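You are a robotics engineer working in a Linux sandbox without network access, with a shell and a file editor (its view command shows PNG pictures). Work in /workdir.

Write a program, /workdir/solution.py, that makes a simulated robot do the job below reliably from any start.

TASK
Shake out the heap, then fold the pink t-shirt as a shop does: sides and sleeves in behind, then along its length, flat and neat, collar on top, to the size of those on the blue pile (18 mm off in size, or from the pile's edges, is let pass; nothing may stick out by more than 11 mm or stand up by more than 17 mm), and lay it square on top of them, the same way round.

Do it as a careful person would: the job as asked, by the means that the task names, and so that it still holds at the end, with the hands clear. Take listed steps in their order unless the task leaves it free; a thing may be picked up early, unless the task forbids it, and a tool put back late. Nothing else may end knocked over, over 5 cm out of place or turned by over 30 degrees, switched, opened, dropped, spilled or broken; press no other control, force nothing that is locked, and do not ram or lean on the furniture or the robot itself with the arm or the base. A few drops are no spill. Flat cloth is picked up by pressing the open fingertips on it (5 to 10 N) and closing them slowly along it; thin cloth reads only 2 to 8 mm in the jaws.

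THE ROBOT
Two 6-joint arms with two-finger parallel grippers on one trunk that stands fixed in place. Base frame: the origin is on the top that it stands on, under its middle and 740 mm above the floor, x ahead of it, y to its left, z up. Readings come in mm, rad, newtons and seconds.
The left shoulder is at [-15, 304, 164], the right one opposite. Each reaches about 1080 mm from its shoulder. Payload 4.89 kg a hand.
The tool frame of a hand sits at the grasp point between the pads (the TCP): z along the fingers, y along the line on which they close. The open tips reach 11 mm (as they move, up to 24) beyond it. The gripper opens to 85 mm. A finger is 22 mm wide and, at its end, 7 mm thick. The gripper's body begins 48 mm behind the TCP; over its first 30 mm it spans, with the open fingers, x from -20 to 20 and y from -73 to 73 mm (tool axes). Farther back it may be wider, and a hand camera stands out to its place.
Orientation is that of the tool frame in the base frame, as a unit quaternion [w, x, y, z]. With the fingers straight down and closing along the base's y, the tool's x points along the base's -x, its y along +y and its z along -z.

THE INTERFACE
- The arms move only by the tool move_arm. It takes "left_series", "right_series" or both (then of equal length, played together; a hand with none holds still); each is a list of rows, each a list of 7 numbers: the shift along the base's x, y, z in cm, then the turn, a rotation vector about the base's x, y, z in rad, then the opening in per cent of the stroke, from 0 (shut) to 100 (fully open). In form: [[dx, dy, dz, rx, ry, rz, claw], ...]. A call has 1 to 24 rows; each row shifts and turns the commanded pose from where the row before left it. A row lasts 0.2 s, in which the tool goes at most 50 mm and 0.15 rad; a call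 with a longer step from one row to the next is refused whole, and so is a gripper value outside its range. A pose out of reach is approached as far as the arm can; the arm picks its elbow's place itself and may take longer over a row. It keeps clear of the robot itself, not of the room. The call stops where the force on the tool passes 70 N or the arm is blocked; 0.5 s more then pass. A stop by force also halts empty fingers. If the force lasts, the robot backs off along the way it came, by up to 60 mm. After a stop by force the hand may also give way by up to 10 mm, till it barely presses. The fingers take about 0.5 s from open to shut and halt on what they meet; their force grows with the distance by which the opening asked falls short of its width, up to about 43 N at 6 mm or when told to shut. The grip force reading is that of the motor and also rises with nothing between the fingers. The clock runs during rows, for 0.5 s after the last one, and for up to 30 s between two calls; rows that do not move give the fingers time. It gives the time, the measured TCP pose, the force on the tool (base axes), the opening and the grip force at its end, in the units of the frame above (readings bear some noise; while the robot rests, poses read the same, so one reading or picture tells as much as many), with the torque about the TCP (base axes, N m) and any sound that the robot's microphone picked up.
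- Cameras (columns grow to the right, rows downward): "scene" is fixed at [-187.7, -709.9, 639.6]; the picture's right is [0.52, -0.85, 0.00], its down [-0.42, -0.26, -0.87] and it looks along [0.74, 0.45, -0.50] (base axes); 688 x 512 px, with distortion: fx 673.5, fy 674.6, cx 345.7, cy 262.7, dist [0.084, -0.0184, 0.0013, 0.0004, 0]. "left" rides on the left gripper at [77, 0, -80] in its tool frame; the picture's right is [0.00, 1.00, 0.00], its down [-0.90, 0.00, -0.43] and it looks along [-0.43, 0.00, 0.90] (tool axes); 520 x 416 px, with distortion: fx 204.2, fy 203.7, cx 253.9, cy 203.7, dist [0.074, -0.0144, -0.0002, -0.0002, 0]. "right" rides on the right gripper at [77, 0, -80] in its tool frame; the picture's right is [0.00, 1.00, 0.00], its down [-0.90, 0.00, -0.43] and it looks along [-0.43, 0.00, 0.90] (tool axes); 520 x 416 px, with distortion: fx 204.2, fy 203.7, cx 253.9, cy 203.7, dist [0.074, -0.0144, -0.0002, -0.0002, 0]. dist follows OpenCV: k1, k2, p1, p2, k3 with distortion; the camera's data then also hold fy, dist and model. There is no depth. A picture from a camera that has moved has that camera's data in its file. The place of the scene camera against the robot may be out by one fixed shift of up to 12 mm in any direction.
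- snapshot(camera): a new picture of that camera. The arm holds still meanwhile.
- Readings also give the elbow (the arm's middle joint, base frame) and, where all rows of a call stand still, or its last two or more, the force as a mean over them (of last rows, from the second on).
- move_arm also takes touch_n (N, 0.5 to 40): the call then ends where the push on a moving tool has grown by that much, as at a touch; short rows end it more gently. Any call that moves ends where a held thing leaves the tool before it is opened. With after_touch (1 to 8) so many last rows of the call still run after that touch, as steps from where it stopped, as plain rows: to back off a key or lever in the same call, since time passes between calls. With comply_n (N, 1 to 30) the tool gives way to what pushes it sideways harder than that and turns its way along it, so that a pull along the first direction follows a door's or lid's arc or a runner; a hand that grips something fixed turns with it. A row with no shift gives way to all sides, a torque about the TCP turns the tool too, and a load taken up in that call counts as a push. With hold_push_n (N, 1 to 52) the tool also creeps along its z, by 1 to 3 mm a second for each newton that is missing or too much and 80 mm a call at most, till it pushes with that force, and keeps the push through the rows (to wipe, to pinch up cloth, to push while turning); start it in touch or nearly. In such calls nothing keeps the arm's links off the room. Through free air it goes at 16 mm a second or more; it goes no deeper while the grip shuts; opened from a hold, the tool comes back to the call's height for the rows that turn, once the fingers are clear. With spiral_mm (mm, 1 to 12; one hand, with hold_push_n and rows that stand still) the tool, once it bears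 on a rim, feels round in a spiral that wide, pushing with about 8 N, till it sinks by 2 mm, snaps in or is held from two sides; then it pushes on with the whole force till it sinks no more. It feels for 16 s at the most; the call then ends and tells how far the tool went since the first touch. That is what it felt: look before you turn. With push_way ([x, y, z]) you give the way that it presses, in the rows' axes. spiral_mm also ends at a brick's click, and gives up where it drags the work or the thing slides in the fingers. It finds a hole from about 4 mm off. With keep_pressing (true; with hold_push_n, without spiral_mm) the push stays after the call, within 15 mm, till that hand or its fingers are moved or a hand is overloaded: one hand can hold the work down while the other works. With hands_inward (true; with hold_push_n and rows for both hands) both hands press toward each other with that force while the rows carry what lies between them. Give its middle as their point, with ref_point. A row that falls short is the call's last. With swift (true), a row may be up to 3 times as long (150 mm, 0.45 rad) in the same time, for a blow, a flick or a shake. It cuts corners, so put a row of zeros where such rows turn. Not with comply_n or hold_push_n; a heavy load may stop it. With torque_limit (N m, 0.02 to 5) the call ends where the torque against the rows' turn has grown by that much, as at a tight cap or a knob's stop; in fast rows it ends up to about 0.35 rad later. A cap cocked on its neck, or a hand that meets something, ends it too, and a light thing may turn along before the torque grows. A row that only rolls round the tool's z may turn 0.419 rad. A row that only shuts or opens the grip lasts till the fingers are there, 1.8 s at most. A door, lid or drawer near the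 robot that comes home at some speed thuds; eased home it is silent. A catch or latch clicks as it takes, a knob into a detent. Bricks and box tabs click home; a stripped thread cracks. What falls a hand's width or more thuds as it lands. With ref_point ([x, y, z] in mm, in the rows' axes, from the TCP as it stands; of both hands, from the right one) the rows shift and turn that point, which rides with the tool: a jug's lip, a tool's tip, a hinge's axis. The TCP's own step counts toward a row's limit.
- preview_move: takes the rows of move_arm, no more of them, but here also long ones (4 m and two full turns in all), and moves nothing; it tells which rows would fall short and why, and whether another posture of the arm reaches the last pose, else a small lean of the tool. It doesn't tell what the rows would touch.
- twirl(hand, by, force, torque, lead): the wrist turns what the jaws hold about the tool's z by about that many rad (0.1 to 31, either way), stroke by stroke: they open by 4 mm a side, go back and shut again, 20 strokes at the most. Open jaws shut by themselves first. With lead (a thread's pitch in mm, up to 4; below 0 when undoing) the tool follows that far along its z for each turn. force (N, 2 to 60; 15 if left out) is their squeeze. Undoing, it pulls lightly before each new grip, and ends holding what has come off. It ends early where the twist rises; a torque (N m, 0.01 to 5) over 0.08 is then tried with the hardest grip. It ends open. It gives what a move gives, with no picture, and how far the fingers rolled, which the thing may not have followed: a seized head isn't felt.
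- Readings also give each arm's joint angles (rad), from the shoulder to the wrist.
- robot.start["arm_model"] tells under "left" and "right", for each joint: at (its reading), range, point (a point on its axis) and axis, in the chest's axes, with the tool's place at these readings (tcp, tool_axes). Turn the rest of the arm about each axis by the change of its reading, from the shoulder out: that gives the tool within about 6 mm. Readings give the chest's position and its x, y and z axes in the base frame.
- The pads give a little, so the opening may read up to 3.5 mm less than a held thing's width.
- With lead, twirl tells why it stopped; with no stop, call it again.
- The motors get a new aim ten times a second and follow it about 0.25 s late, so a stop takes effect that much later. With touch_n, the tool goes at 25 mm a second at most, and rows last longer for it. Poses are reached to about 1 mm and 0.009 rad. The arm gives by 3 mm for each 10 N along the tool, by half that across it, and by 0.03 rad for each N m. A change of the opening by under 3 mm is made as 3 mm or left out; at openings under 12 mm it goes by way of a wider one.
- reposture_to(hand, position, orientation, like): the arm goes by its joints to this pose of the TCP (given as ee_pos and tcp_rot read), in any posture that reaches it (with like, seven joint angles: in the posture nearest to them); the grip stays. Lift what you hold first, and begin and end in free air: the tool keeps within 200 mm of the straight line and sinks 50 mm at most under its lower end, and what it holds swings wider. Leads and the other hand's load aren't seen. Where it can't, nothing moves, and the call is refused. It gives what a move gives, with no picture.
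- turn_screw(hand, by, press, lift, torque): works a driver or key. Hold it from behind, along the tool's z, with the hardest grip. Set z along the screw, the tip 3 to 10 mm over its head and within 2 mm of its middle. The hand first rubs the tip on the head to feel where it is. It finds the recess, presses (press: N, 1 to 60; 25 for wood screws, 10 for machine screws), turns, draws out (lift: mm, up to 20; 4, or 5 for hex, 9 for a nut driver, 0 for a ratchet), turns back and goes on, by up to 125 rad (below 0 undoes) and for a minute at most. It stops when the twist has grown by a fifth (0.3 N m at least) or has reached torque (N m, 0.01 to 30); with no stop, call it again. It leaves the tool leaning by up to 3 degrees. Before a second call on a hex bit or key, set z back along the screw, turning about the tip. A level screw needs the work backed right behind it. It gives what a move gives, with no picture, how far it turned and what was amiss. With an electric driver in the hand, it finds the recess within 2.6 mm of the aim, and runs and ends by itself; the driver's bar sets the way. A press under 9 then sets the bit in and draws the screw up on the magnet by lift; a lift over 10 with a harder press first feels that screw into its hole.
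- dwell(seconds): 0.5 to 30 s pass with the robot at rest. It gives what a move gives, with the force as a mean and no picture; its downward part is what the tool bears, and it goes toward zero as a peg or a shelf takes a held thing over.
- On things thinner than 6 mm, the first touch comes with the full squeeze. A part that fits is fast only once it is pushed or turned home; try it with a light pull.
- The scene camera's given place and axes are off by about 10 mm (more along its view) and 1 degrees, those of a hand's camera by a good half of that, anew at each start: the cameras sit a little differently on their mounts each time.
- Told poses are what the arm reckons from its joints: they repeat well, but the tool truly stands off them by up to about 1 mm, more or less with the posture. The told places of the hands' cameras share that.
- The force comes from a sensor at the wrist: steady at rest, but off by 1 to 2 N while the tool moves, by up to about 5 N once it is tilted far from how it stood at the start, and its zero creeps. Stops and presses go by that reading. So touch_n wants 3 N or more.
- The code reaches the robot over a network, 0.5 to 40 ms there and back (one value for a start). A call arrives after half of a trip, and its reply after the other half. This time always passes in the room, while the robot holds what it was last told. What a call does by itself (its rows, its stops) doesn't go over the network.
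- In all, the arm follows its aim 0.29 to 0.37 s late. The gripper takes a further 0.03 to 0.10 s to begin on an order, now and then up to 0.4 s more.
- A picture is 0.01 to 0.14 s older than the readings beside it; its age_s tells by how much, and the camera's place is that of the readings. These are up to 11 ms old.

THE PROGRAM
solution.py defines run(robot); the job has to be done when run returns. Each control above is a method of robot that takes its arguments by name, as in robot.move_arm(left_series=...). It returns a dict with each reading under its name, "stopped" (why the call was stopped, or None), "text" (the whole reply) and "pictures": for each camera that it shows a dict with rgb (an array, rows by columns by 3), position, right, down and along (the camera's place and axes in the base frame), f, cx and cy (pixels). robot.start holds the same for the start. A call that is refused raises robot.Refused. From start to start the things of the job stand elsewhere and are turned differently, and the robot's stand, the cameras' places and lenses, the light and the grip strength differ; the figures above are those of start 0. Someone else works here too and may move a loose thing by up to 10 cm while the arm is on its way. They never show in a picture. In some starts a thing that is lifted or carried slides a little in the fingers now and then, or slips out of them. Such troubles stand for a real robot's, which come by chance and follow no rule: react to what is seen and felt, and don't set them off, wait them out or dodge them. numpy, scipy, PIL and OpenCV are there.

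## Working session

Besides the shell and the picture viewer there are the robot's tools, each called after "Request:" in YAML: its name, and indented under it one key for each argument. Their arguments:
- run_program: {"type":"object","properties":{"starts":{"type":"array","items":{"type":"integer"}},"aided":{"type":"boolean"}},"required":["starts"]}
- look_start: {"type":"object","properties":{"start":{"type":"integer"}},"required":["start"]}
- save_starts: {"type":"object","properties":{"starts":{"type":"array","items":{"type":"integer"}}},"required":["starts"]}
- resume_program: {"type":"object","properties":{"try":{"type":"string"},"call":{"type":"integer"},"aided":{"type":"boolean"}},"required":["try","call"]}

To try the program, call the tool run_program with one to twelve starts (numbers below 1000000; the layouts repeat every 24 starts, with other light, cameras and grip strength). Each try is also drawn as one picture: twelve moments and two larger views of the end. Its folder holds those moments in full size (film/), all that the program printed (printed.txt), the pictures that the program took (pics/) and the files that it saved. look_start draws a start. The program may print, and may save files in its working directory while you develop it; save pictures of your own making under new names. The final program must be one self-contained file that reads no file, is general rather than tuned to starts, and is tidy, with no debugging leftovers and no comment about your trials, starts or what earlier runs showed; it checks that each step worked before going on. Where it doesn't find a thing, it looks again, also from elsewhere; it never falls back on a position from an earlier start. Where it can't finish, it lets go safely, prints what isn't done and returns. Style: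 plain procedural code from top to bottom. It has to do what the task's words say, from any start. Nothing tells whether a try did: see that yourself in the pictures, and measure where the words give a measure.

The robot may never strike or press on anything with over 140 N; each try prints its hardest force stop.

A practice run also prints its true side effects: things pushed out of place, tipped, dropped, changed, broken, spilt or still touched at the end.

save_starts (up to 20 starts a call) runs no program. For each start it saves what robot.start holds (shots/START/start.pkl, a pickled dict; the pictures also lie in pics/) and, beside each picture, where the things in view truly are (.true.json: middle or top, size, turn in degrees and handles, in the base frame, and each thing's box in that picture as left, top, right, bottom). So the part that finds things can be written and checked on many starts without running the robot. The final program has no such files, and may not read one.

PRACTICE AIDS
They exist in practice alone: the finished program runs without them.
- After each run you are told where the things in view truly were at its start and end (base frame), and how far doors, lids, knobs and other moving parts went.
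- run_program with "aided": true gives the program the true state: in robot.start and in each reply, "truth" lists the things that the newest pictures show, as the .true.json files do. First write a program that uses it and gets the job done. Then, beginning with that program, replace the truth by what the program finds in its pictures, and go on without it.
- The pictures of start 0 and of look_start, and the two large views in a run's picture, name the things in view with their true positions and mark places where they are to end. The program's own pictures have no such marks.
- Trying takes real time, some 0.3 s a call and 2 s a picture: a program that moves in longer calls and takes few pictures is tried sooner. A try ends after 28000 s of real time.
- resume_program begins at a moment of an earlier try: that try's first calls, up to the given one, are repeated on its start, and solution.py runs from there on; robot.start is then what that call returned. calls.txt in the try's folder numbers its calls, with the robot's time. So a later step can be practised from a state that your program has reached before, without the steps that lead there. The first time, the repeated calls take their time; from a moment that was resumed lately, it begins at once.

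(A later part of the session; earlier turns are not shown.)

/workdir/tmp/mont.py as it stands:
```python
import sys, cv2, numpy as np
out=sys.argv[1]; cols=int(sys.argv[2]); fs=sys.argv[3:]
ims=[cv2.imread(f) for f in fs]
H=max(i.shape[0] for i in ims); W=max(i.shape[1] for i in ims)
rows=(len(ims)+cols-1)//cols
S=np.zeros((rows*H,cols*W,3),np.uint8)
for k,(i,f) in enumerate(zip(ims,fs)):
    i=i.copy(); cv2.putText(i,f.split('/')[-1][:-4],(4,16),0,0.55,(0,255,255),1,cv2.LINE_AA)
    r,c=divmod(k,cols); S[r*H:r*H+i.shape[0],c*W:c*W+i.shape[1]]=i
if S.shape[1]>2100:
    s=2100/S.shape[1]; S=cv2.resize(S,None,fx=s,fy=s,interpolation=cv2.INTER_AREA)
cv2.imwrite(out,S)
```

```bash
cd /workdir; ls; wc -l core.py job.py solution.py dbg.py; cat core.py
```

```text
__pycache__
core.py
dbg.py
dev.py
job.py
pics
runs
shots
solution.py
start0
steps.py
tmp
  401 core.py
  384 job.py
   36 solution.py
   58 dbg.py
  879 total
import re

import cv2
import numpy as np
from scipy.optimize import least_squares
from scipy.spatial.transform import Rotation as Rot

HANDS = ("left", "right")
SIDE = {"left": 1, "right": -1}
OTHER = {"left": "right", "right": "left"}
BASE = {"left": np.array([60., 420.]), "right": np.array([60., -420.])}
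QUARTER = np.pi / 2
CELL = 2.
ORIGIN = np.array([-140., -660.])
GRID = np.stack(np.meshgrid(np.arange(ORIGIN[0], 760, CELL), np.arange(ORIGIN[1], 680, CELL), indexing="ij"), -1)

state = {}


def note(*args):
    pass


def show(*args, **options):
    pass


def unit(v):
    return np.asarray(v, float) / max(np.linalg.norm(v), 1e-9)


def down(yaw=0., pitch=0.):
    return Rot.from_euler("ZY", [yaw, pitch]) * Rot.from_rotvec([0, np.pi, 0])


def lean(rot, toward):
    """Tips the tool so that its fingers point toward [x, y], by that vector's length in rad."""
    return Rot.from_rotvec([toward[1], -toward[0], 0]) * rot


def inward(hand, pitch=0.):
    return down(-SIDE[hand] * QUARTER, pitch)


def measured(hand):
    w, x, y, z = state["reply"][hand + "_tcp_rot"]
    return np.array(state["reply"][hand + "_ee_pos"], float), Rot.from_quat([x, y, z, w])


def place(hand):
    return state["aim"][hand][0].copy()


def to(point=None, rot=None, gap=None, rows=1):
    return point, rot, gap, rows


def tip(gap):
    """How far the fingertips reach beyond the TCP at this opening."""
    return np.sqrt(57.15 ** 2 - (gap / 2 - 6) ** 2) - 33.65


def into_wall(point, rot, gap):
    """How far the hand, taken as a few balls with a margin, would reach into the wall."""
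    balls = [([0, side * (gap / 2 + 3), tip(gap) - 12], 13) for side in (1, -1)]
    balls += [([0, side * (44 + gap / 8), -62], 22) for side in (1, -1)]
    balls += [([80, 0, -88], 27), ([-55, 0, -150], 25), ([0, 0, -242], 62)]
    return point[0] + max(rot.apply(centre)[0] + radius for centre, radius in balls) + 6 - state["wall"]


def eased(hand, point, rot, gap):
    """Leans the tool about its fingertips as far as the wall and the arm's own base call for."""
    for _ in range(18):
        tcp = point - rot.apply([0, 0, tip(gap)])
        wrist = (tcp - rot.apply([0, 0, 242]))[:2] - BASE[hand]
        if into_wall(tcp, rot, gap) > 0:
            rot = lean(rot, [0.04, 0])
        elif np.linalg.norm(wrist) < 272:
            rot = lean(rot, -0.04 * unit(wrist))
    return rot


def tips(hand, xy, z, rot, gap=None, rows=1):
    """A waypoint that is given by the place of the shut fingertips."""
    point = np.array([*xy, z])
    rot = eased(hand, point, rot, gap or 0.)
    return to(point - rot.apply([0, 0, tip(0)]), rot, gap, rows)


def plan(ways, step):
    ways = {hand: way if isinstance(way, list) else [way] for hand, way in ways.items()}
    poses = {hand: [(*state["aim"][hand], state["gap"][hand])] for hand in ways}
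    for k in range(max(map(len, ways.values()))):
        legs, count = {}, 1
        for hand, way in ways.items():
            p0, r0, g0 = poses[hand][-1]
            p, r, g, rows = way[k] if k < len(way) else to()
            shift = np.zeros(3) if p is None else np.array(p, float) - p0
            twist = (r0 * inward(hand).inv()).as_rotvec()
            turn = np.zeros(3) if r is None else (r * inward(hand).inv()).as_rotvec() - twist
            legs[hand] = p0, twist, shift, turn, g0 if g is None else g
            count = max(count, rows, np.linalg.norm(shift) / step, np.linalg.norm(turn) / (0.0029 * max(step, 48)))
        count = int(np.ceil(count))
        for hand, (p0, twist, shift, turn, gap) in legs.items():
            poses[hand] += [(p0 + shift * i / count, Rot.from_rotvec(twist + turn * i / count) * inward(hand), gap)
                            for i in range(1, count + 1)]
    return {hand: [(p - [max(into_wall(p, r, gap), 0), 0, 0], r, gap) for p, r, gap in path[1:]]
            for hand, path in poses.items()}


def rows_for(hand, path):
    rows, (p0, r0) = [], state["aim"][hand]
    for p, r, gap in path:
        if np.linalg.norm(p - p0) < 0.05:
            p = p + [0, 0, 0.1]
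        rows.append([*((p - p0) / 10).tolist(), *(r * r0.inv()).as_rotvec().tolist(), float(np.clip(gap / 0.85, 0, 100))])
        p0, r0 = p, r
    return rows, (p0, r0)


def move(step=45., touch=None, **ways):
    paths = plan(ways, step)
    options = {"touch_n": touch} if touch else {}
    while any(paths.values()):
        series, ends = {}, {}
        for hand, path in paths.items():
            series[hand + "_series"], ends[hand] = rows_for(hand, path[:24])
        rows = np.array(list(series.values()))
        swift = np.linalg.norm(rows[..., :3], axis=2).max() > 4.95 or np.linalg.norm(rows[..., 3:6], axis=2).max() > 0.148
        reply = state["reply"] = state["robot"].move_arm(**series, **options, swift=bool(swift))
        note(reply)
        row = re.search(r"stopped in row (\d+)", reply["text"])
        done = min(int(row.group(1)) if row else 24, rows.shape[1])
        state["gap"].update({hand: path[done - 1][2] for hand, path in paths.items()})
        if reply["stopped"] or "out of reach" in reply["text"]:
            state["aim"] = {hand: measured(hand) for hand in HANDS}
            if "near the other arm" in reply["text"] and step > 8:
                step = min(step / 2, 20)
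            elif "left the tool" not in reply["text"]:
                return False
            rest = {hand: [to(*pose) for pose in path[done - 1:]] for hand, path in paths.items()}
            paths = plan(rest, step * 1.05)
        else:
            state["aim"].update(ends)
            paths = {hand: path[24:] for hand, path in paths.items()}
    return True


def in_reach(**ways):
    series = {hand + "_series": rows_for(hand, path[:24])[0] for hand, path in plan(ways, 150.).items()}
    return "every row is in reach" in state["robot"].preview_move(**series)["text"]


def pinch(spots, gap=50., base=0., push=7., drift=None):
    """Presses the open fingertips on the cloth; gives the waypoints that shut them along it, or None."""
    rots = {hand: eased(hand, np.array([*xy, base]), rot, gap) for hand, (xy, rot) in spots.items()}

    def tcp(hand, z, width):
        slant, across = rots[hand].apply([[0, 0, 1], [0, 1, 0]])
        rise = 11 * abs(rots[hand].apply([1, 0, 0])[2]) + (width / 2 + 4) * abs(across[2])
        xy = spots[hand][0] + (0 if drift is None else drift * (gap - width) / 2)
        return np.array([*xy, z + rise]) - slant * tip(width)

    if not move(90, **{hand: [to(tcp(hand, base + 70, gap), rots[hand], gap), to(tcp(hand, base + 26, gap))]
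                       for hand in spots}):
        return None
    zero = {hand: state["reply"][hand + "_contact_force"][2] for hand in spots}
    if not move(**{hand: to(tcp(hand, base + 1, gap), rows=2) for hand in spots}):
        return None
    ways, gaps = {}, gap * np.array([1, 0.75, 0.5, 0.25, 0, 0, 0])
    for hand in spots:
        z = base + 1 + np.clip((state["reply"][hand + "_contact_force"][2] - zero[hand] - push) / 3.3, -3.5, 12)
        ways[hand] = [to(tcp(hand, z, gaps[i + 1]) + [0, 0, 0.6 * (i % 2)], gap=gaps[i]) for i in range(6)]
    return ways


def holds(*hands):
    return all(state["reply"][hand + "_width"] > 0.8 for hand in hands)


def look(hand):
    pic = state["robot"].snapshot(camera=hand)["pictures"][hand]
    pic["hand"] = hand
    return pic


def camera(pic, mount=None):
    mount = state["mount"][pic["hand"]] if mount is None else mount
    axes = np.array([pic["right"], pic["down"], pic["along"]])
    return pic["position"] + mount[:3] @ axes, Rot.from_rotvec(mount[3:]).as_matrix() @ axes


def from_above(pic, image, z=0., grid=GRID):
    origin, axes = camera(pic)
    q = (np.dstack([grid, np.full(grid.shape[:2], z)]) - origin) @ axes.T
    x, y = (q[..., i] / np.maximum(q[..., 2], 1e-3) for i in (0, 1))
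    k1, k2, p1, p2, k3 = pic["dist"]
    r2 = np.minimum(x * x + y * y, 3.5)
    bend = 1 + k1 * r2 + k2 * r2 ** 2 + k3 * r2 ** 3
    u = pic["f"] * (x * bend + 2 * p1 * x * y + p2 * (r2 + 2 * x * x)) + pic["cx"]
    v = pic["fy"] * (y * bend + p1 * (r2 + 2 * y * y) + 2 * p2 * x * y) + pic["cy"]
    return cv2.remap(image, np.float32(u), np.float32(v), cv2.INTER_LINEAR)


def colours(pic):
    r, g, b = cv2.split(cv2.GaussianBlur(np.float32(pic["rgb"]), (0, 0), 0.7))
    total = r + g + b + 30
    return {"pink": (r + b - 2 * g) / total, "blue": (b - r) / total, "warm": (r - g) / total}


def table_detail(pic):
    hue = colours(pic)
    bare = np.float32((hue["pink"] < 0.1) & (hue["blue"] < 0.05))
    bare[int(pic["cy"]) + 25:] = 0
    grey = np.log(from_above(pic, np.float32(pic["rgb"]).sum(2)) + 30)
    usable = cv2.erode(np.uint8(from_above(pic, bare) > 0.99), np.ones((49, 49), np.uint8)) > 0
    return cv2.GaussianBlur(grey, (0, 0), 1.2) - cv2.GaussianBlur(grey, (0, 0), 5), usable


def same_spots(first, second, half=20, search=16):
    (a, usable_a), (b, usable_b), far, found = first, second, half + search, []
    for r in range(90, a.shape[0] - far, 24):
        for c in range(far, a.shape[1] - far, 24):
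            if not (usable_a[r, c] and usable_b[r, c]):
                continue
            score = cv2.matchTemplate(b[r - far:r + far + 1, c - far:c + far + 1],
                                      a[r - half:r + half + 1, c - half:c + half + 1], cv2.TM_CCOEFF_NORMED)
            u, v = np.unravel_index(score.argmax(), score.shape)
            if score[u, v] < 0.7 or min(u, v) < 1 or max(u, v) >= 2 * search:
                continue
            s = score[u - 1:u + 2, v - 1:v + 2].astype(float)
            mixed = (s[2, 2] + s[0, 0] - s[0, 2] - s[2, 0]) / 4
            curve = np.array([[s[2, 1] + s[0, 1] - 2 * s[1, 1], mixed], [mixed, s[1, 2] + s[1, 0] - 2 * s[1, 1]]])
            if np.linalg.eigvalsh(curve).max() < -0.01:
                shift = np.array([u, v]) - search - np.linalg.solve(curve, [s[2, 1] - s[0, 1], s[1, 2] - s[1, 0]]) / 2
                found.append([[*GRID[r, c], 0], [*(GRID[r, c] + shift * CELL), 0]])
    return np.reshape(found, (-1, 2, 3))


def calibrate(pics):
    details, pairs = [table_detail(pic) for pic in pics], []
    for i in range(len(pics)):
        for j in range(i):
            spots = same_spots(details[i], details[j])
            pairs.append([(pic, (spots[:, k] - camera(pic)[0]) @ camera(pic)[1].T)
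                          for k, pic in enumerate((pics[i], pics[j]))])

    def mounts(x):
        return dict(zip(HANDS, x.reshape(2, 6) * [5, 5, 5, 0.01, 0.01, 0.01]))

    def errors(x):
        out = [0.7 * x]
        for pair in pairs:
            hits = []
            for pic, rays in pair:
                origin, axes = camera(pic, mounts(x)[pic["hand"]])
                rays = rays @ axes
                hits.append(origin[:2] - rays[:, :2] * origin[2] / rays[:, 2:])
            out.append((hits[0] - hits[1]).ravel())
        return np.concatenate(out)

    rough = least_squares(errors, np.zeros(12), loss="soft_l1").x
    fit = least_squares(errors, rough, loss="cauchy")
    state["mount"] = mounts(fit.x)
    return len(fit.fun), np.median(np.abs(fit.fun))


def find_wall(pics):
    steps = 0
    for pic in pics:
        hue = colours(pic)
        warm = cv2.GaussianBlur(from_above(pic, hue["warm"]), (0, 0), 1.5)
        seen = cv2.erode(np.uint8(from_above(pic, np.float32(hue["pink"] < 0.1)) > 0.99), np.ones((15, 15), np.uint8))
        steps = steps + np.clip(np.roll(warm, 3, 0) - np.roll(warm, -3, 0), -0.05, 0.05) * seen
    score = np.convolve(steps[:, np.abs(GRID[0, :, 1]) < 450].mean(1), np.ones(5), "same")
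    xs = GRID[:, 0, 0]
    return xs[np.argmax(score * (xs > 420))]


def shirt_mask(pics, z=4.):
    mask = np.any([from_above(pic, colours(pic)["pink"], z) > 0.15 for pic in pics], 0)
    mask = cv2.morphologyEx(np.uint8(mask), cv2.MORPH_OPEN, np.ones((3, 3), np.uint8))
    count, labels, stats, _ = cv2.connectedComponentsWithStats(mask)
    if count < 2:
        return mask > 0
    return labels == 1 + np.argmax(stats[1:, cv2.CC_STAT_AREA])


def outline(mask):
    contours, _ = cv2.findContours(np.uint8(mask), cv2.RETR_EXTERNAL, cv2.CHAIN_APPROX_NONE)
    return max(contours, key=len)[:, 0, ::-1] * CELL + ORIGIN


HALF_SHIRT = np.array([[0, 0], [0, 174], [285, 174], [272, 212], [356, 266], [428, 149], [470, 56], [452, 0]], float)


def sample(image, points):
    cells = np.float32((points - ORIGIN) / CELL).reshape(-1, points.shape[-2], 2)
    return cv2.remap(image, cells[..., 1], cells[..., 0], cv2.INTER_LINEAR).reshape(points.shape[:-1])


def depth_inside(mask):
    inside, outside = (cv2.distanceTransform(np.uint8(m), cv2.DIST_L2, 5) for m in (mask, ~mask))
    return CELL * np.where(mask, inside - 0.5, 0.5 - outside).astype(np.float32)


def rim(corners, spacing=12.):
    points, normals = [], []
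    for a, b in zip(corners[:-1], corners[1:]):
        count = max(1, round(np.linalg.norm(b - a) / spacing))
        points += [a + (b - a) * (i + 0.5) / count for i in range(count)]
        normals += [unit([a[1] - b[1], b[0] - a[0]])] * count
    return np.array(points), np.array(normals)


def axes_at(angle, side):
    c, s = np.cos(angle), np.sin(angle)
    return np.array([[c, s], [-s * side, c * side]])


def begin(robot):
    state.update(robot=robot, reply=robot.dwell(seconds=0.5), wall=np.inf, mount={hand: np.zeros(6) for hand in HANDS})
    state["aim"] = {hand: measured(hand) for hand in HANDS}
    state["gap"] = {hand: 85. if state["reply"][hand + "_width"] > 18 else 0. for hand in HANDS}


def survey():
    pics = []
    for left, right in (
            (to([400, 330, 420], inward("left", 0.2), 85), to([400, -180, 540], down(0, 0.25), 85)),
            (to([400, 180, 540], down(0, 0.25)), to([400, -330, 420], inward("right", 0.2))),
            (to([290, 170, 260], down(0, 0.4)), to([400, -220, 260], down(-0.6, 0.1))),
            (to([400, 150, 240], down(0.6, 0.1)), to([380, -330, 330], down(0, 0.44)))):
        move(110, left=[left, to()], right=[right, to()])
        pics += [look(hand) for hand in HANDS]
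    print("calibration", calibrate(pics))
    state["wall"] = find_wall(pics)
    return pics


def largest(mask):
    mask = cv2.morphologyEx(np.uint8(mask), cv2.MORPH_OPEN, np.ones((3, 3), np.uint8))
    count, labels, stats, _ = cv2.connectedComponentsWithStats(mask)
    return labels == 1 + np.argmax(stats[1:, cv2.CC_STAT_AREA]) if count > 1 else mask > 0


def match(mask, corners, middle, frames, reach=(120, 80)):
    """Fits a part of an outline to the mask; gives its origin, its axes and the share of it that fits."""
    depth = depth_inside(mask)
    soft = np.clip(depth / 10, -1, 1)
    points, normals = rim(np.asarray(corners, float))
    shifts = np.stack(np.meshgrid(*(np.arange(-r, r + 1, 8.) for r in reach)), -1).reshape(-1, 1, 2)
    centre, best = GRID[mask].mean(0), (-np.inf,)
    for angle, side in frames:
        axes = axes_at(angle, side)
        origins = centre - middle @ axes + shifts
        score = (sample(soft, origins + (points - 8 * normals) @ axes)
                 - sample(soft, origins + (points + 8 * normals) @ axes)).mean(1)
        if score.max() > best[0]:
            best = score.max(), side, np.array([*origins[score.argmax(), 0], angle * 300])

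    def misses(x):
        return sample(depth, x[:2] + points @ axes_at(x[2] / 300, best[1])).astype(float)

    fit = least_squares(misses, best[2], lambda x: np.transpose([(misses(x + d) - misses(x - d)) / 2 for d in np.eye(3)]),
                        loss="cauchy", f_scale=4)
    return fit.x[:2], axes_at(fit.x[2] / 300, best[1]), np.mean(np.abs(fit.fun) < 8)


def ring_darkness(pic, centre, axes, z, arc=(-1.2, 1.2)):
    """How much darker than the cloth round it the front neckband is, looked for near this centre."""
    grey = np.log(np.float32(pic["rgb"]).sum(2) + 10)
    turns = np.linspace(*arc, 25)
    ways = np.column_stack([-np.cos(turns), np.sin(turns)])
    best = -1.
    for s in range(-12, 13, 3):
        for t in range(-12, 13, 3):
            rings = centre + ([s, t] + np.array([44., 56, 58, 60, 71])[:, None, None] * ways) @ axes
            shade = from_above(pic, grey, z, rings)
            best = max(best, np.median(np.minimum(shade[0], shade[4]) - shade[1:4].mean(0)))
    return best


PILE_HALF = np.array([[-117, 0], [-113, 94], [-40, 104], [77, 106], [92, 100], [115, 92], [117, 0]], float)


def find_pile(pic):
    mask = largest(from_above(pic, colours(pic)["blue"], 28.) > 0.08)
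    if mask.sum() * CELL ** 2 < 25000:
        return None
    shape = np.vstack([PILE_HALF, PILE_HALF[-2::-1] * [1, -1]])
    fits = [match(mask, shape, np.zeros(2), [(quarter * QUARTER + a, 1) for a in np.arange(-0.8, 0.81, 0.08)], (32, 32))
            for quarter in range(4)]
    rings = [ring_darkness(pic, centre + 100 * axes[0], axes, 38.) for centre, axes, share in fits]
    return (*fits[np.argmax(rings)], rings)


def fit_far_half(mask):
    """Fits the half of the shirt that lies toward the wall: s runs from hem to collar, t to the wall."""
    frames = [(-side * QUARTER + a, side) for side in (1, -1) for a in np.arange(-0.6, 0.71, 0.05)]
    return match(mask, np.vstack([[0, 50], HALF_SHIRT[1:-1]]), np.array([240., 0]), frames)
```

```bash
cd /workdir; cat job.py; cat solution.py; cat dbg.py
```

```text
from core import *

FOLD = 103.
PILE_TOP = 41.
V = dict(sleeve="tip", tilt=0., wipe=14., gap=34.)


def both(*poses):
    return {hand: [pose[hand] for pose in poses] for hand in HANDS}


def then(first, second):
    count = max(map(len, first.values()))
    return {hand: first.get(hand, [to()] * count) + second[hand] for hand in HANDS}


def turned(hand, way):
    """The tool pointing down, closing along this way, with its camera on the outer side."""
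    return Rot.from_rotvec([0, 0, np.arctan2(way[1], way[0])]) * inward(hand)


def abreast(x, y, span, z, rows=1):
    return {hand: tips(hand, [x, y + SIDE[hand] * span / 2], z, inward(hand), rows=rows) for hand in HANDS}


def off_pile(points):
    centre, axes = state["pile"]
    return (np.abs((points - centre) @ axes.T) - [125, 112]).max(-1)


def let_go(shift, gap=30.):
    move(60, **{hand: [to(gap=gap, rows=3), to(place(hand) + [*shift, 70])] for hand in HANDS})


def overview(z=470., xy=None):
    xy = [state["wall"] - 230, -70] if xy is None else xy
    move(110, left=[to([*place("left")[:2], max(170, place("left")[2])]), to([400, 400, 350], down(), 85)],
         right=[to([*place("right")[:2], max(170, place("right")[2])]), to([*xy, z], down(0, 0.2), 85), to()])
    return look("right")


def far_end(mask, origin):
    points = GRID[mask]
    end = points[np.argmax(np.linalg.norm(points - origin, axis=1))]
    return end - 16 * unit(end - points[np.linalg.norm(points - end, axis=1) < 45].mean(0))


def draw_line(hand, closing, length):
    """Lifts and shakes the shirt, draws it out on the table and gives the place of its trailing end."""
    side, other, top, x = SIDE[hand], OTHER[hand], min(650, length + 90), min(480, state["wall"] - 140)
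    high, low = to([x - 20, side * 20, top], inward(hand, -0.8)), to([x - 20, side * 20, top - 90])
    move(80, **{hand: closing + [to([*place(hand)[:2], 120]), high],
                other: [to(gap=60)] + [to()] * (len(closing) - 1) + [
                    to([*place(other)[:2], max(130, place(other)[2])]), to([x - 20, -side * 400, 330], inward(other), 85)]})
    if not holds(hand):
        return None
    move(100, **{hand: [low, high, low, high, to(rows=2)]})
    move(75, **{hand: [to([x, -side * 20, top - 70]), to([x, side * (length * 0.45 - 20), top * 0.42], inward(hand, -0.4)),
                       to([x, side * (length - 60), 50], inward(hand))],
                other: [to(), to(), to([x, -side * 150, 380])]})
    pic = look(other)
    end = far_end(shirt_mask([pic], 8.), place(hand)[:2])
    show("line", pic, [end])
    return end if holds(hand) else None


def find_corner(pic, heaped):
    """Takes the shirt by its middle and draws it out, so that a corner trails; gives that corner's place."""
    mask = shirt_mask([pic], 50. if heaped else 10.)
    if not mask.any():
        return None
    middle = GRID[mask].mean(0) if heaped else GRID.reshape(-1, 2)[np.argmax(depth_inside(mask))]
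    rot = eased("right", np.array([*middle, 20.]), inward("right"), 85)
    move(100, right=tips("right", middle, 180, rot, 85), left=to([420, 450, 330], inward("left")))
    if heaped:
        move(100, right=tips("right", middle, 22, rot))
        closing = {"right": [to(gap=gap) for gap in (68, 51, 34, 17, 0, 0, 0, 0)]}
    else:
        closing = pinch({"right": (middle, rot)}, base=PILE_TOP * (off_pile(middle) < 25))
    return closing and draw_line("right", closing["right"], 340 if heaped else 420)


def stretch(most):
    move(right=to(place("right") - [0, most, 0], rows=most // 5), touch=3.)
    return place("left")[1] - place("right")[1]


def shake_out(corner):
    """From one corner to the opposite one, from there to one side of the shirt, which is shaken and laid flat."""
    wall = state["wall"]
    closing = pinch({"left": (corner, inward("left"))}, 55)
    end = closing and draw_line("left", closing["left"], 560)
    closing = end is not None and pinch({"right": (end, inward("right"))}, 55)
    if not closing:
        return False
    span, x = np.linalg.norm(place("left")[:2] - end), max(215, wall - 380)
    move(80, **then(closing, both(abreast(400, -50, span, 230), abreast(x + 60, -50, span, 420), abreast(x + 60, -50, span, 340),
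                                  abreast(x + 60, -50, span, 420), abreast(x, -50, span, 420, 3))))
    if not holds(*HANDS):
        return False
    move(60, **both(abreast(x, -50, span, 320), abreast((x + wall - 75) / 2, -50, span, 150), abreast(wall - 75, -50, span, 17)))
    move(90, left=[to(gap=50, rows=2), to(place("left") + [-20, 0, 80]), to([wall - 210, 60, 440], down(0, 0.2), 85), to()])
    pic, held = look("left"), place("right")[:2]
    mask = shirt_mask([pic])
    edge = outline(mask)
    edge = edge[(np.abs(np.linalg.norm(edge - held, axis=1) - 400) < 5) & (off_pile(edge) > 10)]
    if not len(edge):
        return False
    spot = edge[np.argmin(edge[:, 0])]
    spot = spot + 14 * unit(GRID[mask][np.linalg.norm(GRID[mask] - spot, axis=1) < 40].mean(0) - spot)
    show("diag", pic, [spot])
    closing = pinch({"left": (spot, turned("left", (spot - held)[::-1] * [1, -1]))}, 45)
    if not closing:
        return False
    lift = {"left": to([spot[0] + 30, spot[1], 200]), "right": to([held[0] - 20, held[1], 200])}
    high, low = abreast(wall - 200, -40, 412, 500), abreast(wall - 200, -40, 412, 420)
    move(80, **then(closing, both(lift, high, low, high, low, high)))
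    if not holds(*HANDS):
        return False
    lay_flat(412)
    return True


def folding_place():
    """Where the middle of the hem is to lie, and the shirt's axes there."""
    axes = axes_at(QUARTER + 0.25, -1)
    origin = np.array([0.62 * state["wall"] - 15, -355.])
    while origin[1] > -470 and off_pile(origin + np.array([[465, -FOLD], [490, -85], [490, 0], [490, 85]]) @ axes).min() < 0:
        origin[1] -= 5
    return origin, axes


def lay_flat(span):
    """Lays the hanging shirt down from the wall toward the robot."""
    origin, axes = folding_place()
    ends = {hand: origin + np.array([224 + SIDE[hand] * span / 2, -FOLD]) @ axes for hand in HANDS}
    room = {hand: (state["wall"] - 28 - ends[hand][0]) / axes[1, 0] for hand in HANDS}

    def pose(left, right, z, rows=1):
        spots = {"left": ends["left"] + left * axes[1], "right": ends["right"] + right * axes[1]}
        middle, along = (spots["left"] + spots["right"]) / 2, unit(spots["left"] - spots["right"])
        return {hand: tips(hand, middle + SIDE[hand] * span / 2 * along, z, turned(hand, along[::-1] * [1, -1]), rows=rows)
                for hand in HANDS}

    move(50, **both(pose(room["left"], room["right"], 420), pose(room["left"], room["right"], 378, 3),
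                    pose(260, min(room["right"], 290), 275), pose(130, 150, 130), pose(38, 45, 35), pose(0, 0, 12, 2)))
    let_go(15 * axes[1])


def edges_at(mask, origin, axes, places):
    """The least and the greatest t of the cloth at these values of s."""
    points = (outline(mask) - origin) @ axes.T
    rows = [points[np.abs(points[:, 0] - s) < 10, 1] for s in places]
    return np.array([[row.min(), row.max()] if len(row) else [0, 0] for row in rows]) + [-1, 1]


def hang_by_fold_line(spots, axes):
    """Lifts the shirt by the fold line of its far side and lays it down turned over, with that side folded in."""
    closing = pinch({hand: (spot, turned(hand, axes[1])) for hand, spot in zip(HANDS, spots)}, 34)
    if not closing:
        return False
    x, y = state["wall"] - 200, spots[:, 1].mean() / 2
    lift = {hand: to([spot[0] - 30, spot[1], 150]) for hand, spot in zip(HANDS, spots)}
    move(80, **then(closing, both(lift, abreast(x, y, 410, 430), abreast(x, y, 410, 370), abreast(x, y, 410, 430))))
    if not holds(*HANDS):
        return False
    span = stretch(50)
    print("span", span)
    lay_flat(span - 10)
    return True


def near_fold(mask, origin, axes):
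    """The frame of the fold on the robot's side, with its origin at the hem, and how far that fold is from straight."""
    places = np.arange(30, 420, 32.)
    edge = edges_at(mask, origin, axes, places)[:, 0]
    slope, offset = np.polyfit(places, edge, 1)
    along = unit([1, slope] @ axes)
    return origin + offset * axes[1], np.array([along, [along[1], -along[0]]]), np.abs(edge - offset - slope * places).max()


def landmarks(mask, origin, axes):
    """The hem's far corner, the far sleeve's tip and the middle between the collar's tips, in the near fold's frame."""
    points = (outline(mask) - origin) @ axes.T
    collar = [points[np.argmax(points[:, 0] - 999 * (np.abs(points[:, 1] - FOLD - t) > 35))] for t in (-56, 56)]
    return points[np.argmax(points @ [-1, 1])], points[np.argmax(points @ [0.1, 1])], np.mean(collar, 0)


def front_up(pic, centre, axes):
    return ring_darkness(pic, centre, axes, 3.) > 0.04


def fold_first_side():
    """Turns the shirt over by a fold line till it lies flat, back up, with its near side folded in.

    Gives its mask and the fold's frame; else the place of a corner to start again from, or None."""
    for cycle in range(6):
        pic = overview()
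        mask = shirt_mask([pic])
        origin, axes, share = fit_far_half(mask)
        show("flat", pic, [], [origin + HALF_SHIRT @ axes])
        print("fit", round(share, 2), "collar side", round(axes[0, 1], 2))
        if share < 0.45:
            return None, None
        if axes[0, 1] < 0:
            return None, origin + np.array([415, 135]) @ axes
        spots = origin + np.array([[432, FOLD], [16, FOLD]]) @ axes
        if cycle:
            start, frame, bow = near_fold(mask, origin, axes)
            corner, sleeve, collar = landmarks(mask, start, frame)
            front = front_up(pic, start + (collar - [13, 0]) @ frame, frame)
            print("  bow", round(bow), "corner", corner, "sleeve", sleeve, "collar", collar, "front", front)
            even = share > 0.65 and abs(collar[0] - corner[0] - 480) < 30 and sleeve[1] - collar[1] > 225
            if even and not front and bow < 9 and abs(corner[1] - FOLD - 174) < 19 and abs(collar[1] - FOLD) < 16:
                return (mask, start, frame), None
            if even:
                spots = start + np.array([collar + [-39, FOLD], corner + [17, FOLD - 174]]) @ frame
        show("pick", pic, spots)
        if not hang_by_fold_line(spots, axes):
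            return None, None
    return None, None


def fold_far_side(mask, origin, axes):
    """Takes the far side by the hem's corner and the sleeve's tip and turns it over onto the back."""
    points = (outline(mask) - origin) @ axes.T
    corner, sleeve, collar = landmarks(mask, origin, axes)
    edge = points[np.abs(points[:, 0] - corner[0] - 16) < 8, 1].max()
    gap = V["gap"]
    pins = {"right": np.array([corner[0] + 14, edge - 27]), "left": sleeve - [3, gap - 8]}
    slack = {"right": 0, "left": max(collar[1] + 262 - sleeve[1], 0)}
    if V["sleeve"] == "middle":
        s = sleeve[0] - 30
        pins["left"] = np.array([s, points[np.abs(points[:, 0] - s) < 4, 1].max() - gap + 10])
    show("flap", None, [origin + pin @ axes for pin in pins.values()])
    ways = pinch({hand: (origin + (pins[hand] + [0, gap / 2]) @ axes, turned(hand, axes[1])) for hand in HANDS}, gap,
                 drift=-0.8 * axes[1])
    if not ways:
        return False
    line, rest, wipes = 2 * FOLD + 2, {"right": 10, "left": V["wipe"]}, {}
    for hand, (s, t) in pins.items():
        reach = t + slack[hand] - line
        for a in np.linspace(0, np.pi, 10)[1:]:
            share = (1 - np.cos(a)) / 2
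            spot = origin + np.array([s, t + (line - reach - t) * share]) @ axes
            rot = lean(turned(hand, axes[1]), V["tilt"] * share * axes[1])
            ways[hand].append(tips(hand, spot, 0.8 * reach * np.sin(a) + 4 + (rest[hand] - 2) * share, rot))
        ways[hand].append(to())
        wipes[hand] = [to(gap=20, rows=3)] + [tips(hand, spot - far * axes[1], z, turned(hand, axes[1]), rows=rows)
                                              for far, z, rows in ((8, rest[hand], 1), (45, rest[hand], 3), (50, 80, 1))]
    move(45, **ways)
    done = holds(*HANDS)
    move(45, **wipes)
    return done


def box(mask, toward):
    """The middle, the axes (the first one nearest to toward, the second to its right) and the size of the cloth."""
    points = outline(mask)
    angle = np.radians(cv2.minAreaRect(np.float32(points))[2])
    axes = max((axes_at(angle + k * QUARTER, -1) for k in range(4)), key=lambda a: a[0] @ toward)
    points = points @ axes.T
    return (points.max(0) + points.min(0)) / 2 @ axes, axes, np.ptp(points, axis=0) + CELL


def side_leans():
    """Sideways leans of the far and the near hand, the most upright ones first."""
    pairs = [(far, near) for far in (0, -0.08, -0.15, 0.1, -0.25) for near in (0, -0.1, 0.1, -0.2, 0.2, -0.3, 0.3, -0.4)]
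    return sorted(pairs, key=lambda pair: np.abs(pair).sum())


def end_grips(spots, axes, tilts, gap):
    """Brings both hands over one end of the strip, the left one on the far side; gives their orientations."""
    for tilt in tilts:
        for leans in side_leans():
            rots = {hand: lean(turned(hand, -axes[0]), [tilt, side] @ axes) for hand, side in zip(HANDS, leans)}
            above = {hand: np.array([*spots[hand], 0]) - rots[hand].apply([0, 0, tip(gap)]) for hand in HANDS}
            if any(into_wall(above[hand], rots[hand], gap) > 0 for hand in HANDS):
                continue
            ways = {hand: [to(above[hand] + [0, 150 * (hand == "left"), 170], rots[hand], gap), to(above[hand] + [0, 0, 100], rows=5)]
                    for hand in HANDS}
            closer = {"left": [-8, 0, 0], "right": [-8, 0, 0]}
            if in_reach(**{hand: ways[hand] + [to(above[hand]), to(above[hand] + closer[hand])] for hand in HANDS}):
                print("leans", tilt, leans)
                return rots if move(110, **ways) else None
    return None


def fold_in_half(mask):
    """Carries the hem over onto the shoulders."""
    middle, axes, size = box(mask, folding_place()[1][0])
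    origin = middle - size[0] / 2 * axes[0]
    points = (outline(mask) - origin) @ axes.T
    hem, top = edges_at(mask, origin, axes, [30, 410])
    across = dict(zip(HANDS, hem[::-1] + [-19, 19]))
    grips = {hand: np.array([points[np.abs(points[:, 1] - t) < 10, 0].min() + 10, t]) for hand, t in across.items()}
    spots = {hand: origin + grip @ axes for hand, grip in grips.items()}
    show("hem", None, spots.values())
    rots = end_grips(spots, axes, (0, -0.12, -0.24), 44)
    ways = rots and pinch({hand: (spots[hand], rots[hand]) for hand in HANDS}, 44, drift=0.7 * axes[0])
    if not ways:
        return False
    for hand, (s, t) in grips.items():
        start, end = np.array([s + 15, t]), np.array([size[0] - 72, t + top.mean() - hem.mean()])
        last = lean(turned(hand, -axes[0]), [-0.15, 0] @ axes)
        for a in np.linspace(0, np.pi, 10)[1:]:
            share = (1 - np.cos(a)) / 2
            rot = Rot.from_rotvec((last * rots[hand].inv()).as_rotvec() * share) * rots[hand]
            point = np.array([*(origin + (start + (end - start) * share) @ axes), 165 * np.sin(a) + 4 + 20 * share])
            ways[hand].append(to(point - rot.apply([0, 0, tip(0)]), rot))
        ways[hand].append(to())
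    move(45, **ways)
    done = holds(*HANDS)
    move(45, **{hand: [to(gap=20, rows=3), to(place(hand) + [*(38 * axes[0]), -3], rows=3), to(place(hand) + [*(42 * axes[0]), 70])]
                for hand in HANDS})
    move(70, left=to(place("left") + [60, 120, 80]), right=to(place("right") + [20, -80, 80]))
    return done


def lay_on_pile(mask):
    """Takes the packet by the corners of its open end and lays it on the pile, turned over."""
    middle, axes, size = box(mask, folding_place()[1][0])
    origin = middle + size[0] / 2 * axes[0]
    sides = edges_at(mask, origin, axes, [-55])[0]
    spots = {hand: origin + np.array([-30, t]) @ axes for hand, t in zip(HANDS, sides[::-1] + [-19, 19])}
    show("packet", None, spots.values())
    rots = end_grips(spots, axes, (-0.12,), 50)
    closing = rots and pinch({hand: (spots[hand], rots[hand]) for hand in HANDS}, 50, push=9., drift=-0.8 * axes[0])
    if not closing:
        return False
    centre, (along, across) = state["pile"]
    span, hang = np.ptp(sides) - 38 + 2, size[0] - 58
    first, last = np.arctan2(*-axes[0][::-1]), np.arctan2(*along[::-1])
    grip, out = (spots["left"] + spots["right"]) / 2, centre + 190 * along

    def pose(xy, z, angle=last, leans=np.zeros((2, 2)), rows=1):
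        frame = axes_at(angle, 1)
        tilted = {hand: lean(turned(hand, frame[0]), tilt @ frame) for hand, tilt in zip(HANDS, leans)}
        return {hand: to(np.array([*(xy + SIDE[hand] * span / 2 * frame[1]), z]) - tilted[hand].apply([0, 0, tip(0)]), tilted[hand], rows=rows)
                for hand in HANDS}

    high = PILE_TOP + hang + 30
    lifts = [{hand: to(closing[hand][-1][0] + [*(-back * axes[0]), up]) for hand in HANDS} for back, up in ((10, 50), (90, 150), (170, high - 30))]
    move(45, **then(closing, both(*lifts)))
    if not holds(*HANDS):
        return False
    start = grip - 170 * axes[0]
    move(45, **both(*[pose(start + (out - start) * share, high, first + (last - first) * min(1.3 * share, 1)) for share in np.linspace(0, 1, 8)[1:]]))
    show("hang")
    end = 70
    final = np.array([[-0.7, 0], [-0.7, 0]])
    for left, right in ((0, 0), (0.15, 0), (0.3, 0.15), (0.45, 0.3), (0.6, 0.45), (0.75, 0.6)):
        leans = np.array([[-0.6, left], [-0.7, right]])
        ways = both(pose(centre + 40 * along, high, last, leans), pose(centre - 136 * along, high, last, leans),
                    pose(centre - 136 * along, high - 36, last, leans, 4),
                    pose(centre - 60 * along, PILE_TOP + hang - 70, last, leans),
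                    pose(centre + (end - 40) * along, PILE_TOP + 50, last, (leans + final) / 2),
                    pose(centre + end * along, PILE_TOP + 22, last, final, 3))
        if in_reach(**ways):
            break
    print("lay leans", left, right)
    move(35, **ways)
    done = holds(*HANDS)
    move(45, **{hand: [to(gap=26, rows=3), to(place(hand) + [*(55 * along), 3], rows=4), to(place(hand) + [*(70 * along), 90])]
                for hand in HANDS})
    return done


def locate_pile(pic):
    found = find_pile(pic)
    if found and found[2] > 0.5:
        state["pile"] = found[0], found[1] @ axes_at(0.023, 1)
    print("pile", found and (found[0], found[1][0], round(found[2], 2), np.round(found[3], 3)))
    return bool(found and found[2] > 0.5)


def look_at_packet():
    origin, axes = folding_place()
    x, y = origin + np.array([330, 0]) @ axes
    centre = state["pile"][0]
    move(110, left=[to([max(centre[0] + 90, 240), max(centre[1], y + 240), 300], down(0, 0.4), 85), to()],
         right=[to([x + 30, y - 10, 330], down(0, 0.3), 85), to()])
    locate_pile(look("left"))
    return look("right")
import sys
sys.path.insert(0,'/workdir')
from dbg import *
from job import *
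import job
STARTS=[0,1,2,3,6,9,11,14,16,18,21,22]
def true_front(pic,centre,axes):
    C,D_=np.array(truth()['own_corners'])[2:,:2]; f=bool((C-D_)@axes[1]>0)
    close_up('front' if f else 'back',pic,centre,axes,3,(110,110),1.)
    print('  ring',round(float(ring_darkness(pic,centre,axes,3.)),3),f); return f
job.front_up=true_front
def over_pile():
    c,ax=state['pile']
    move(110,left=[to([400,420,330],inward('left'),85),to([400,560,400],down()),to([300,740,400],down(0.6)),to([220,900,340],down(1.2))],right=[to(),to([350,100,330],down(0.5,0.2),85),to([max(c[0]+30,160),c[1],330],down(0,0.44)),to(),to()])
    return look('right')
def run(robot):
    k=STARTS.index(start_no()) if start_no() in STARTS else start_no()
    V.update([dict(sleeve='tip',tilt=0.,wipe=14.,gap=34.),dict(sleeve='middle',tilt=0.,wipe=14.,gap=34.),dict(sleeve='tip',tilt=0.35,wipe=11.,gap=30.)][k%3]); print(V)
    begin(robot); pics=survey(); print('wall',state['wall'])
    if not locate_pile(pics[4]): return
    corner=find_corner(look('right'),True); flat=None
    for n in range(2):
        if corner is None: corner=find_corner(overview(),False)
        if corner is None or not shake_out(corner): let_go([0,0],60); corner=None; print('shake failed'); continue
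        flat,corner=fold_first_side()
        if flat: break
    if not flat: return
    mask,o,ax=flat
    if not fold_far_side(*flat): print('flap lost')
    pic=overview(400.,o+[235,103]@ax); mask=shirt_mask([pic],8.); e=edges_at(mask,o,ax,[30,130,230,330,415])
    print('strip',e[:,0],e[:,1]-e[:,0],'top',truth()['top_z']); close_up('strip',pic,o+[235,103]@ax,ax[::-1],8,(140,270))
    if not fold_in_half(mask): print('hem lost'); return
    pic=look_at_packet(); mask=shirt_mask([pic],14.); m,ax,size=box(mask,ax[0]); print('packet',size,'top',truth()['top_z']); close_up('packet',pic,m,ax,14)
    print(lay_on_pile(mask)); c,ax=state['pile']
    pic=over_pile(); close_up('result',pic,c,ax,58); m,a,size=box(shirt_mask([pic],58.),ax[0]); print('result',(m-c)@ax.T,size,np.degrees(np.arcsin(a[0]@ax[1])).round(1),'top',truth()['top_z'])
    side_view('side',c)
import core, os, re, time, pickle, cv2, numpy as np
from core import *
np.set_printoptions(precision=1,suppress=True,linewidth=220)
D={'t0':time.time(),'n':0,'truth':None}
def start_no():
    m=re.search(r'start(\d+)',os.getcwd()); return int(m.group(1)) if m else 0
def log(*a):
    with open('log.txt','a') as f: print(*a,file=f)
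def note(o):
    s=f"[{time.time()-D['t0']:.0f}s t={o['time']}]"
    for h in HANDS: s+=f" {h[0].upper()}{np.round(o[h+'_ee_pos']).astype(int)} F{np.array(o[h+'_contact_force'])} w{o[h+'_width']} g{o[h+'_finger_force']}"
    ex=[l for l in o['text'].split('\n') if not l.startswith(('time','left_','right_','chest','left joints allow','right joints allow','stops so far'))]
    log(s,ex or '')
    if ex: print(o['time'],[e[:150] for e in ex])
core.note=note
def look(hand):
    o=state['robot'].snapshot(camera=hand); D['truth']=o.get('truth')
    pic=o['pictures'][hand]; pic['hand']=hand
    D['n']+=1; D['pic']=pic
    pickle.dump((pic,D['truth'],{k:v for k,v in state.items() if k not in('robot',)}),open(f"p{D['n']:02d}.pkl",'wb'))
    t=truth()
    if t: log('TRUTH',D['n'],{k:np.round(v,2).tolist() for k,v in t.items() if k not in('box','name','corners')})
    return pic
core.look=look
def truth():
    for x in D['truth'] or []:
        if x['name'].startswith('pink'): return x
def snap(name):
    ims=[state['robot'].snapshot(camera=c)['pictures'][c]['rgb'][:,:,::-1] for c in ('left','right')]
    cv2.imwrite(f"s{D['n']:02d}_{name}.png",np.hstack(ims))
def show(name,pic=None,marks=(),lines=(),z=4.):
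    if name=='hang': return snap(name)
    pic=pic or D['pic']
    im=from_above(pic,pic['rgb'][:,:,::-1].copy(),z)
    px=lambda q:(int((q[1]-ORIGIN[1])/CELL),int((q[0]-ORIGIN[0])/CELL))
    for q in marks: cv2.drawMarker(im,px(q),(0,255,255),0,9)
    for l in lines: cv2.polylines(im,[np.array([px(q) for q in l])],True,(0,255,0),1)
    t=truth()
    if t:
        for k,q in zip('ABCDn',t['own_corners']+[t['neck']]): cv2.putText(im,k,(px(q)[0]-4,px(q)[1]+4),0,0.4,(255,255,255),1)
    cv2.putText(im,f"s{start_no()} {name}",(4,im.shape[0]-60),0,0.6,(0,255,255),1)
    cv2.imwrite(f"o{D['n']:02d}_{name}.png",im[30:-45,50:-50])
core.show=show

def restore(robot,f,n=20):
    begin(robot); st=pickle.load(open(f,'rb'))[2]; state['mount']=st['mount']; state['wall']=st['wall']; D['n']=n
    c,a=pickle.load(open('/workdir/tmp/piles.pkl','rb'))[start_no()%24]; state['pile']=st.get('pile',(np.array(c[:2]),axes_at(a,1)))
def close_up(name,pic,centre,axes,z,half=(170,160),res=0.7):
    G=centre+np.stack(np.meshgrid(np.arange(-half[0],half[0],res),np.arange(-half[1],half[1],res),indexing='ij'),-1)@axes
    im=from_above(pic,pic['rgb'][:,:,::-1].copy(),z,G); px=lambda q:(int((q[1]+half[1])/res),int((q[0]+half[0])/res))
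    if name=='result': cv2.rectangle(im,px([-122,-107.5]),px([122,107.5]),(0,255,255),1)
    cv2.putText(im,f"s{start_no()} {name}",(4,im.shape[0]-8),0,0.6,(0,255,255),1)
    cv2.imwrite(f"c{D['n']:02d}_{name}.png",im)
def side_view(name,centre,z=30):
    c=np.array([min(state['wall']-160,centre[0]+170),centre[1]-330]); d=unit(centre-c)
    move(110,right=[to([*c,260],inward('right')),to([*c,130],down(np.arctan2(d[1],d[0]),-0.75)),to()])
    side=core.look('right')['rgb'][::-1,::-1,::-1]
    cv2.imwrite(f"c{D['n']:02d}_{name}.png",cv2.resize(side[110:300,140:400],None,fx=2,fy=2,interpolation=cv2.INTER_CUBIC))
```

```bash
cd /workdir/runs; ls -d 027*; for s in 1 2 6 9 11 16; do echo "=== $s"; cat 027_start$s/printed.txt | cut -c1-220; done
```

```text
027_start0
027_start1
027_start11
027_start14
027_start16
027_start18
027_start2
027_start21
027_start22
027_start3
027_start6
027_start9
=== 1
{'sleeve': 'middle', 'tilt': 0.0, 'wipe': 14.0, 'gap': 34.0}
calibration (1088, np.float64(0.27105012159179864))
wall 642.0
pile (array([204.2, 219.6]), array([ 1. , -0.3]), np.float64(1.0), array([ 0.1,  0. , -0. , -0. ], dtype=float32))
fit 0.54 collar side 0.87
97.6 ['stopped in row 10 (right hand): the held thing left the tool; the commanded pose is now the measured one']
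fit 0.54 collar side -0.99
=== 2
{'sleeve': 'tip', 'tilt': 0.35, 'wipe': 11.0, 'gap': 30.0}
calibration (1066, np.float64(0.2716320799274925))
wall 642.0
pile (array([193.6, 186.8]), array([ 0.9, -0.4]), np.float64(1.0), array([ 0.1,  0. , -0. , -0. ], dtype=float32))
fit 0.54 collar side 0.87
fit 0.77 collar side -0.95
=== 6
{'sleeve': 'middle', 'tilt': 0.0, 'wipe': 14.0, 'gap': 34.0}
calibration (1098, np.float64(0.2981974438137627))
wall 642.0
pile (array([216.4, 202.9]), array([0.9, 0.5]), np.float64(1.0), array([ 0.1,  0. , -0. ,  0. ], dtype=float32))
fit 0.54 collar side 0.89
span 460.0
fit 0.57 collar side 0.85
  ring 0.015 True
  bow 110 corner [149.1 385.7] sleeve [169.  388.7] collar [432.4  91.7] front True
span 460.0
fit 0.48 collar side 1.0
  ring -0.022 False
  bow 5 corner [ 77.1 253.1] sleeve [292.4 344.5] collar [460.1 109. ] front False
fit 0.48 collar side 0.93
=== 9
{'sleeve': 'tip', 'tilt': 0.35, 'wipe': 11.0, 'gap': 30.0}
calibration (1152, np.float64(0.2981133315945499))
wall 544.0
pile (array([ 96.6, 198.5]), array([1. , 0.2]), np.float64(0.94), array([ 0.1, -0. , -0. ,  0. ], dtype=float32))
fit 0.46 collar side -0.99
74.1 ['left hand out of reach, approached as far as the arm can: row 6 (row 6: the arm would meet the other arm; short by 31.0 mm and 0.07 rad)']
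shake failed
=== 11
{'sleeve': 'tip', 'tilt': 0.0, 'wipe': 14.0, 'gap': 34.0}
calibration (1140, np.float64(0.2167455401421421))
wall 644.0
pile (array([184. , 196.8]), array([ 0.9, -0.4]), np.float64(1.0), array([ 0.1, -0. ,  0. , -0. ], dtype=float32))
fit 0.52 collar side 0.85
95.0 ['stopped in row 12 (left hand): the held thing left the tool; the commanded pose is now the measured one']
fit 0.45 collar side 0.88
=== 16
{'sleeve': 'tip', 'tilt': 0.35, 'wipe': 11.0, 'gap': 30.0}
calibration (986, np.float64(0.2571317983202826))
wall 544.0
pile (array([ 77.1, 204.3]), array([1. , 0.1]), np.float64(0.96), array([ 0.1, -0. ,  0. , -0. ], dtype=float32))
fit 0.45 collar side 0.87
fit 0.78 collar side -0.95
```

```bash
cd /workdir/runs; ls 027_start1; python3 ../tmp/mont.py ../tmp/m.png 4 $(for s in 1 2 6; do ls 027_start$s/o*_{line,diag,flat}.png | sort | head -4; done)
```

```text
calls.txt
film
film.png
log.txt
o10_line.png
o11_line.png
o12_diag.png
o13_flat.png
o13_pick.png
o15_line.png
o16_line.png
o17_diag.png
o18_flat.png
p01.pkl
p02.pkl
p03.pkl
p04.pkl
p05.pkl
p06.pkl
p07.pkl
p08.pkl
p09.pkl
p10.pkl
p11.pkl
p12.pkl
p13.pkl
p14.pkl
p15.pkl
p16.pkl
p17.pkl
p18.pkl
pics
printed.txt
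solution.py
```

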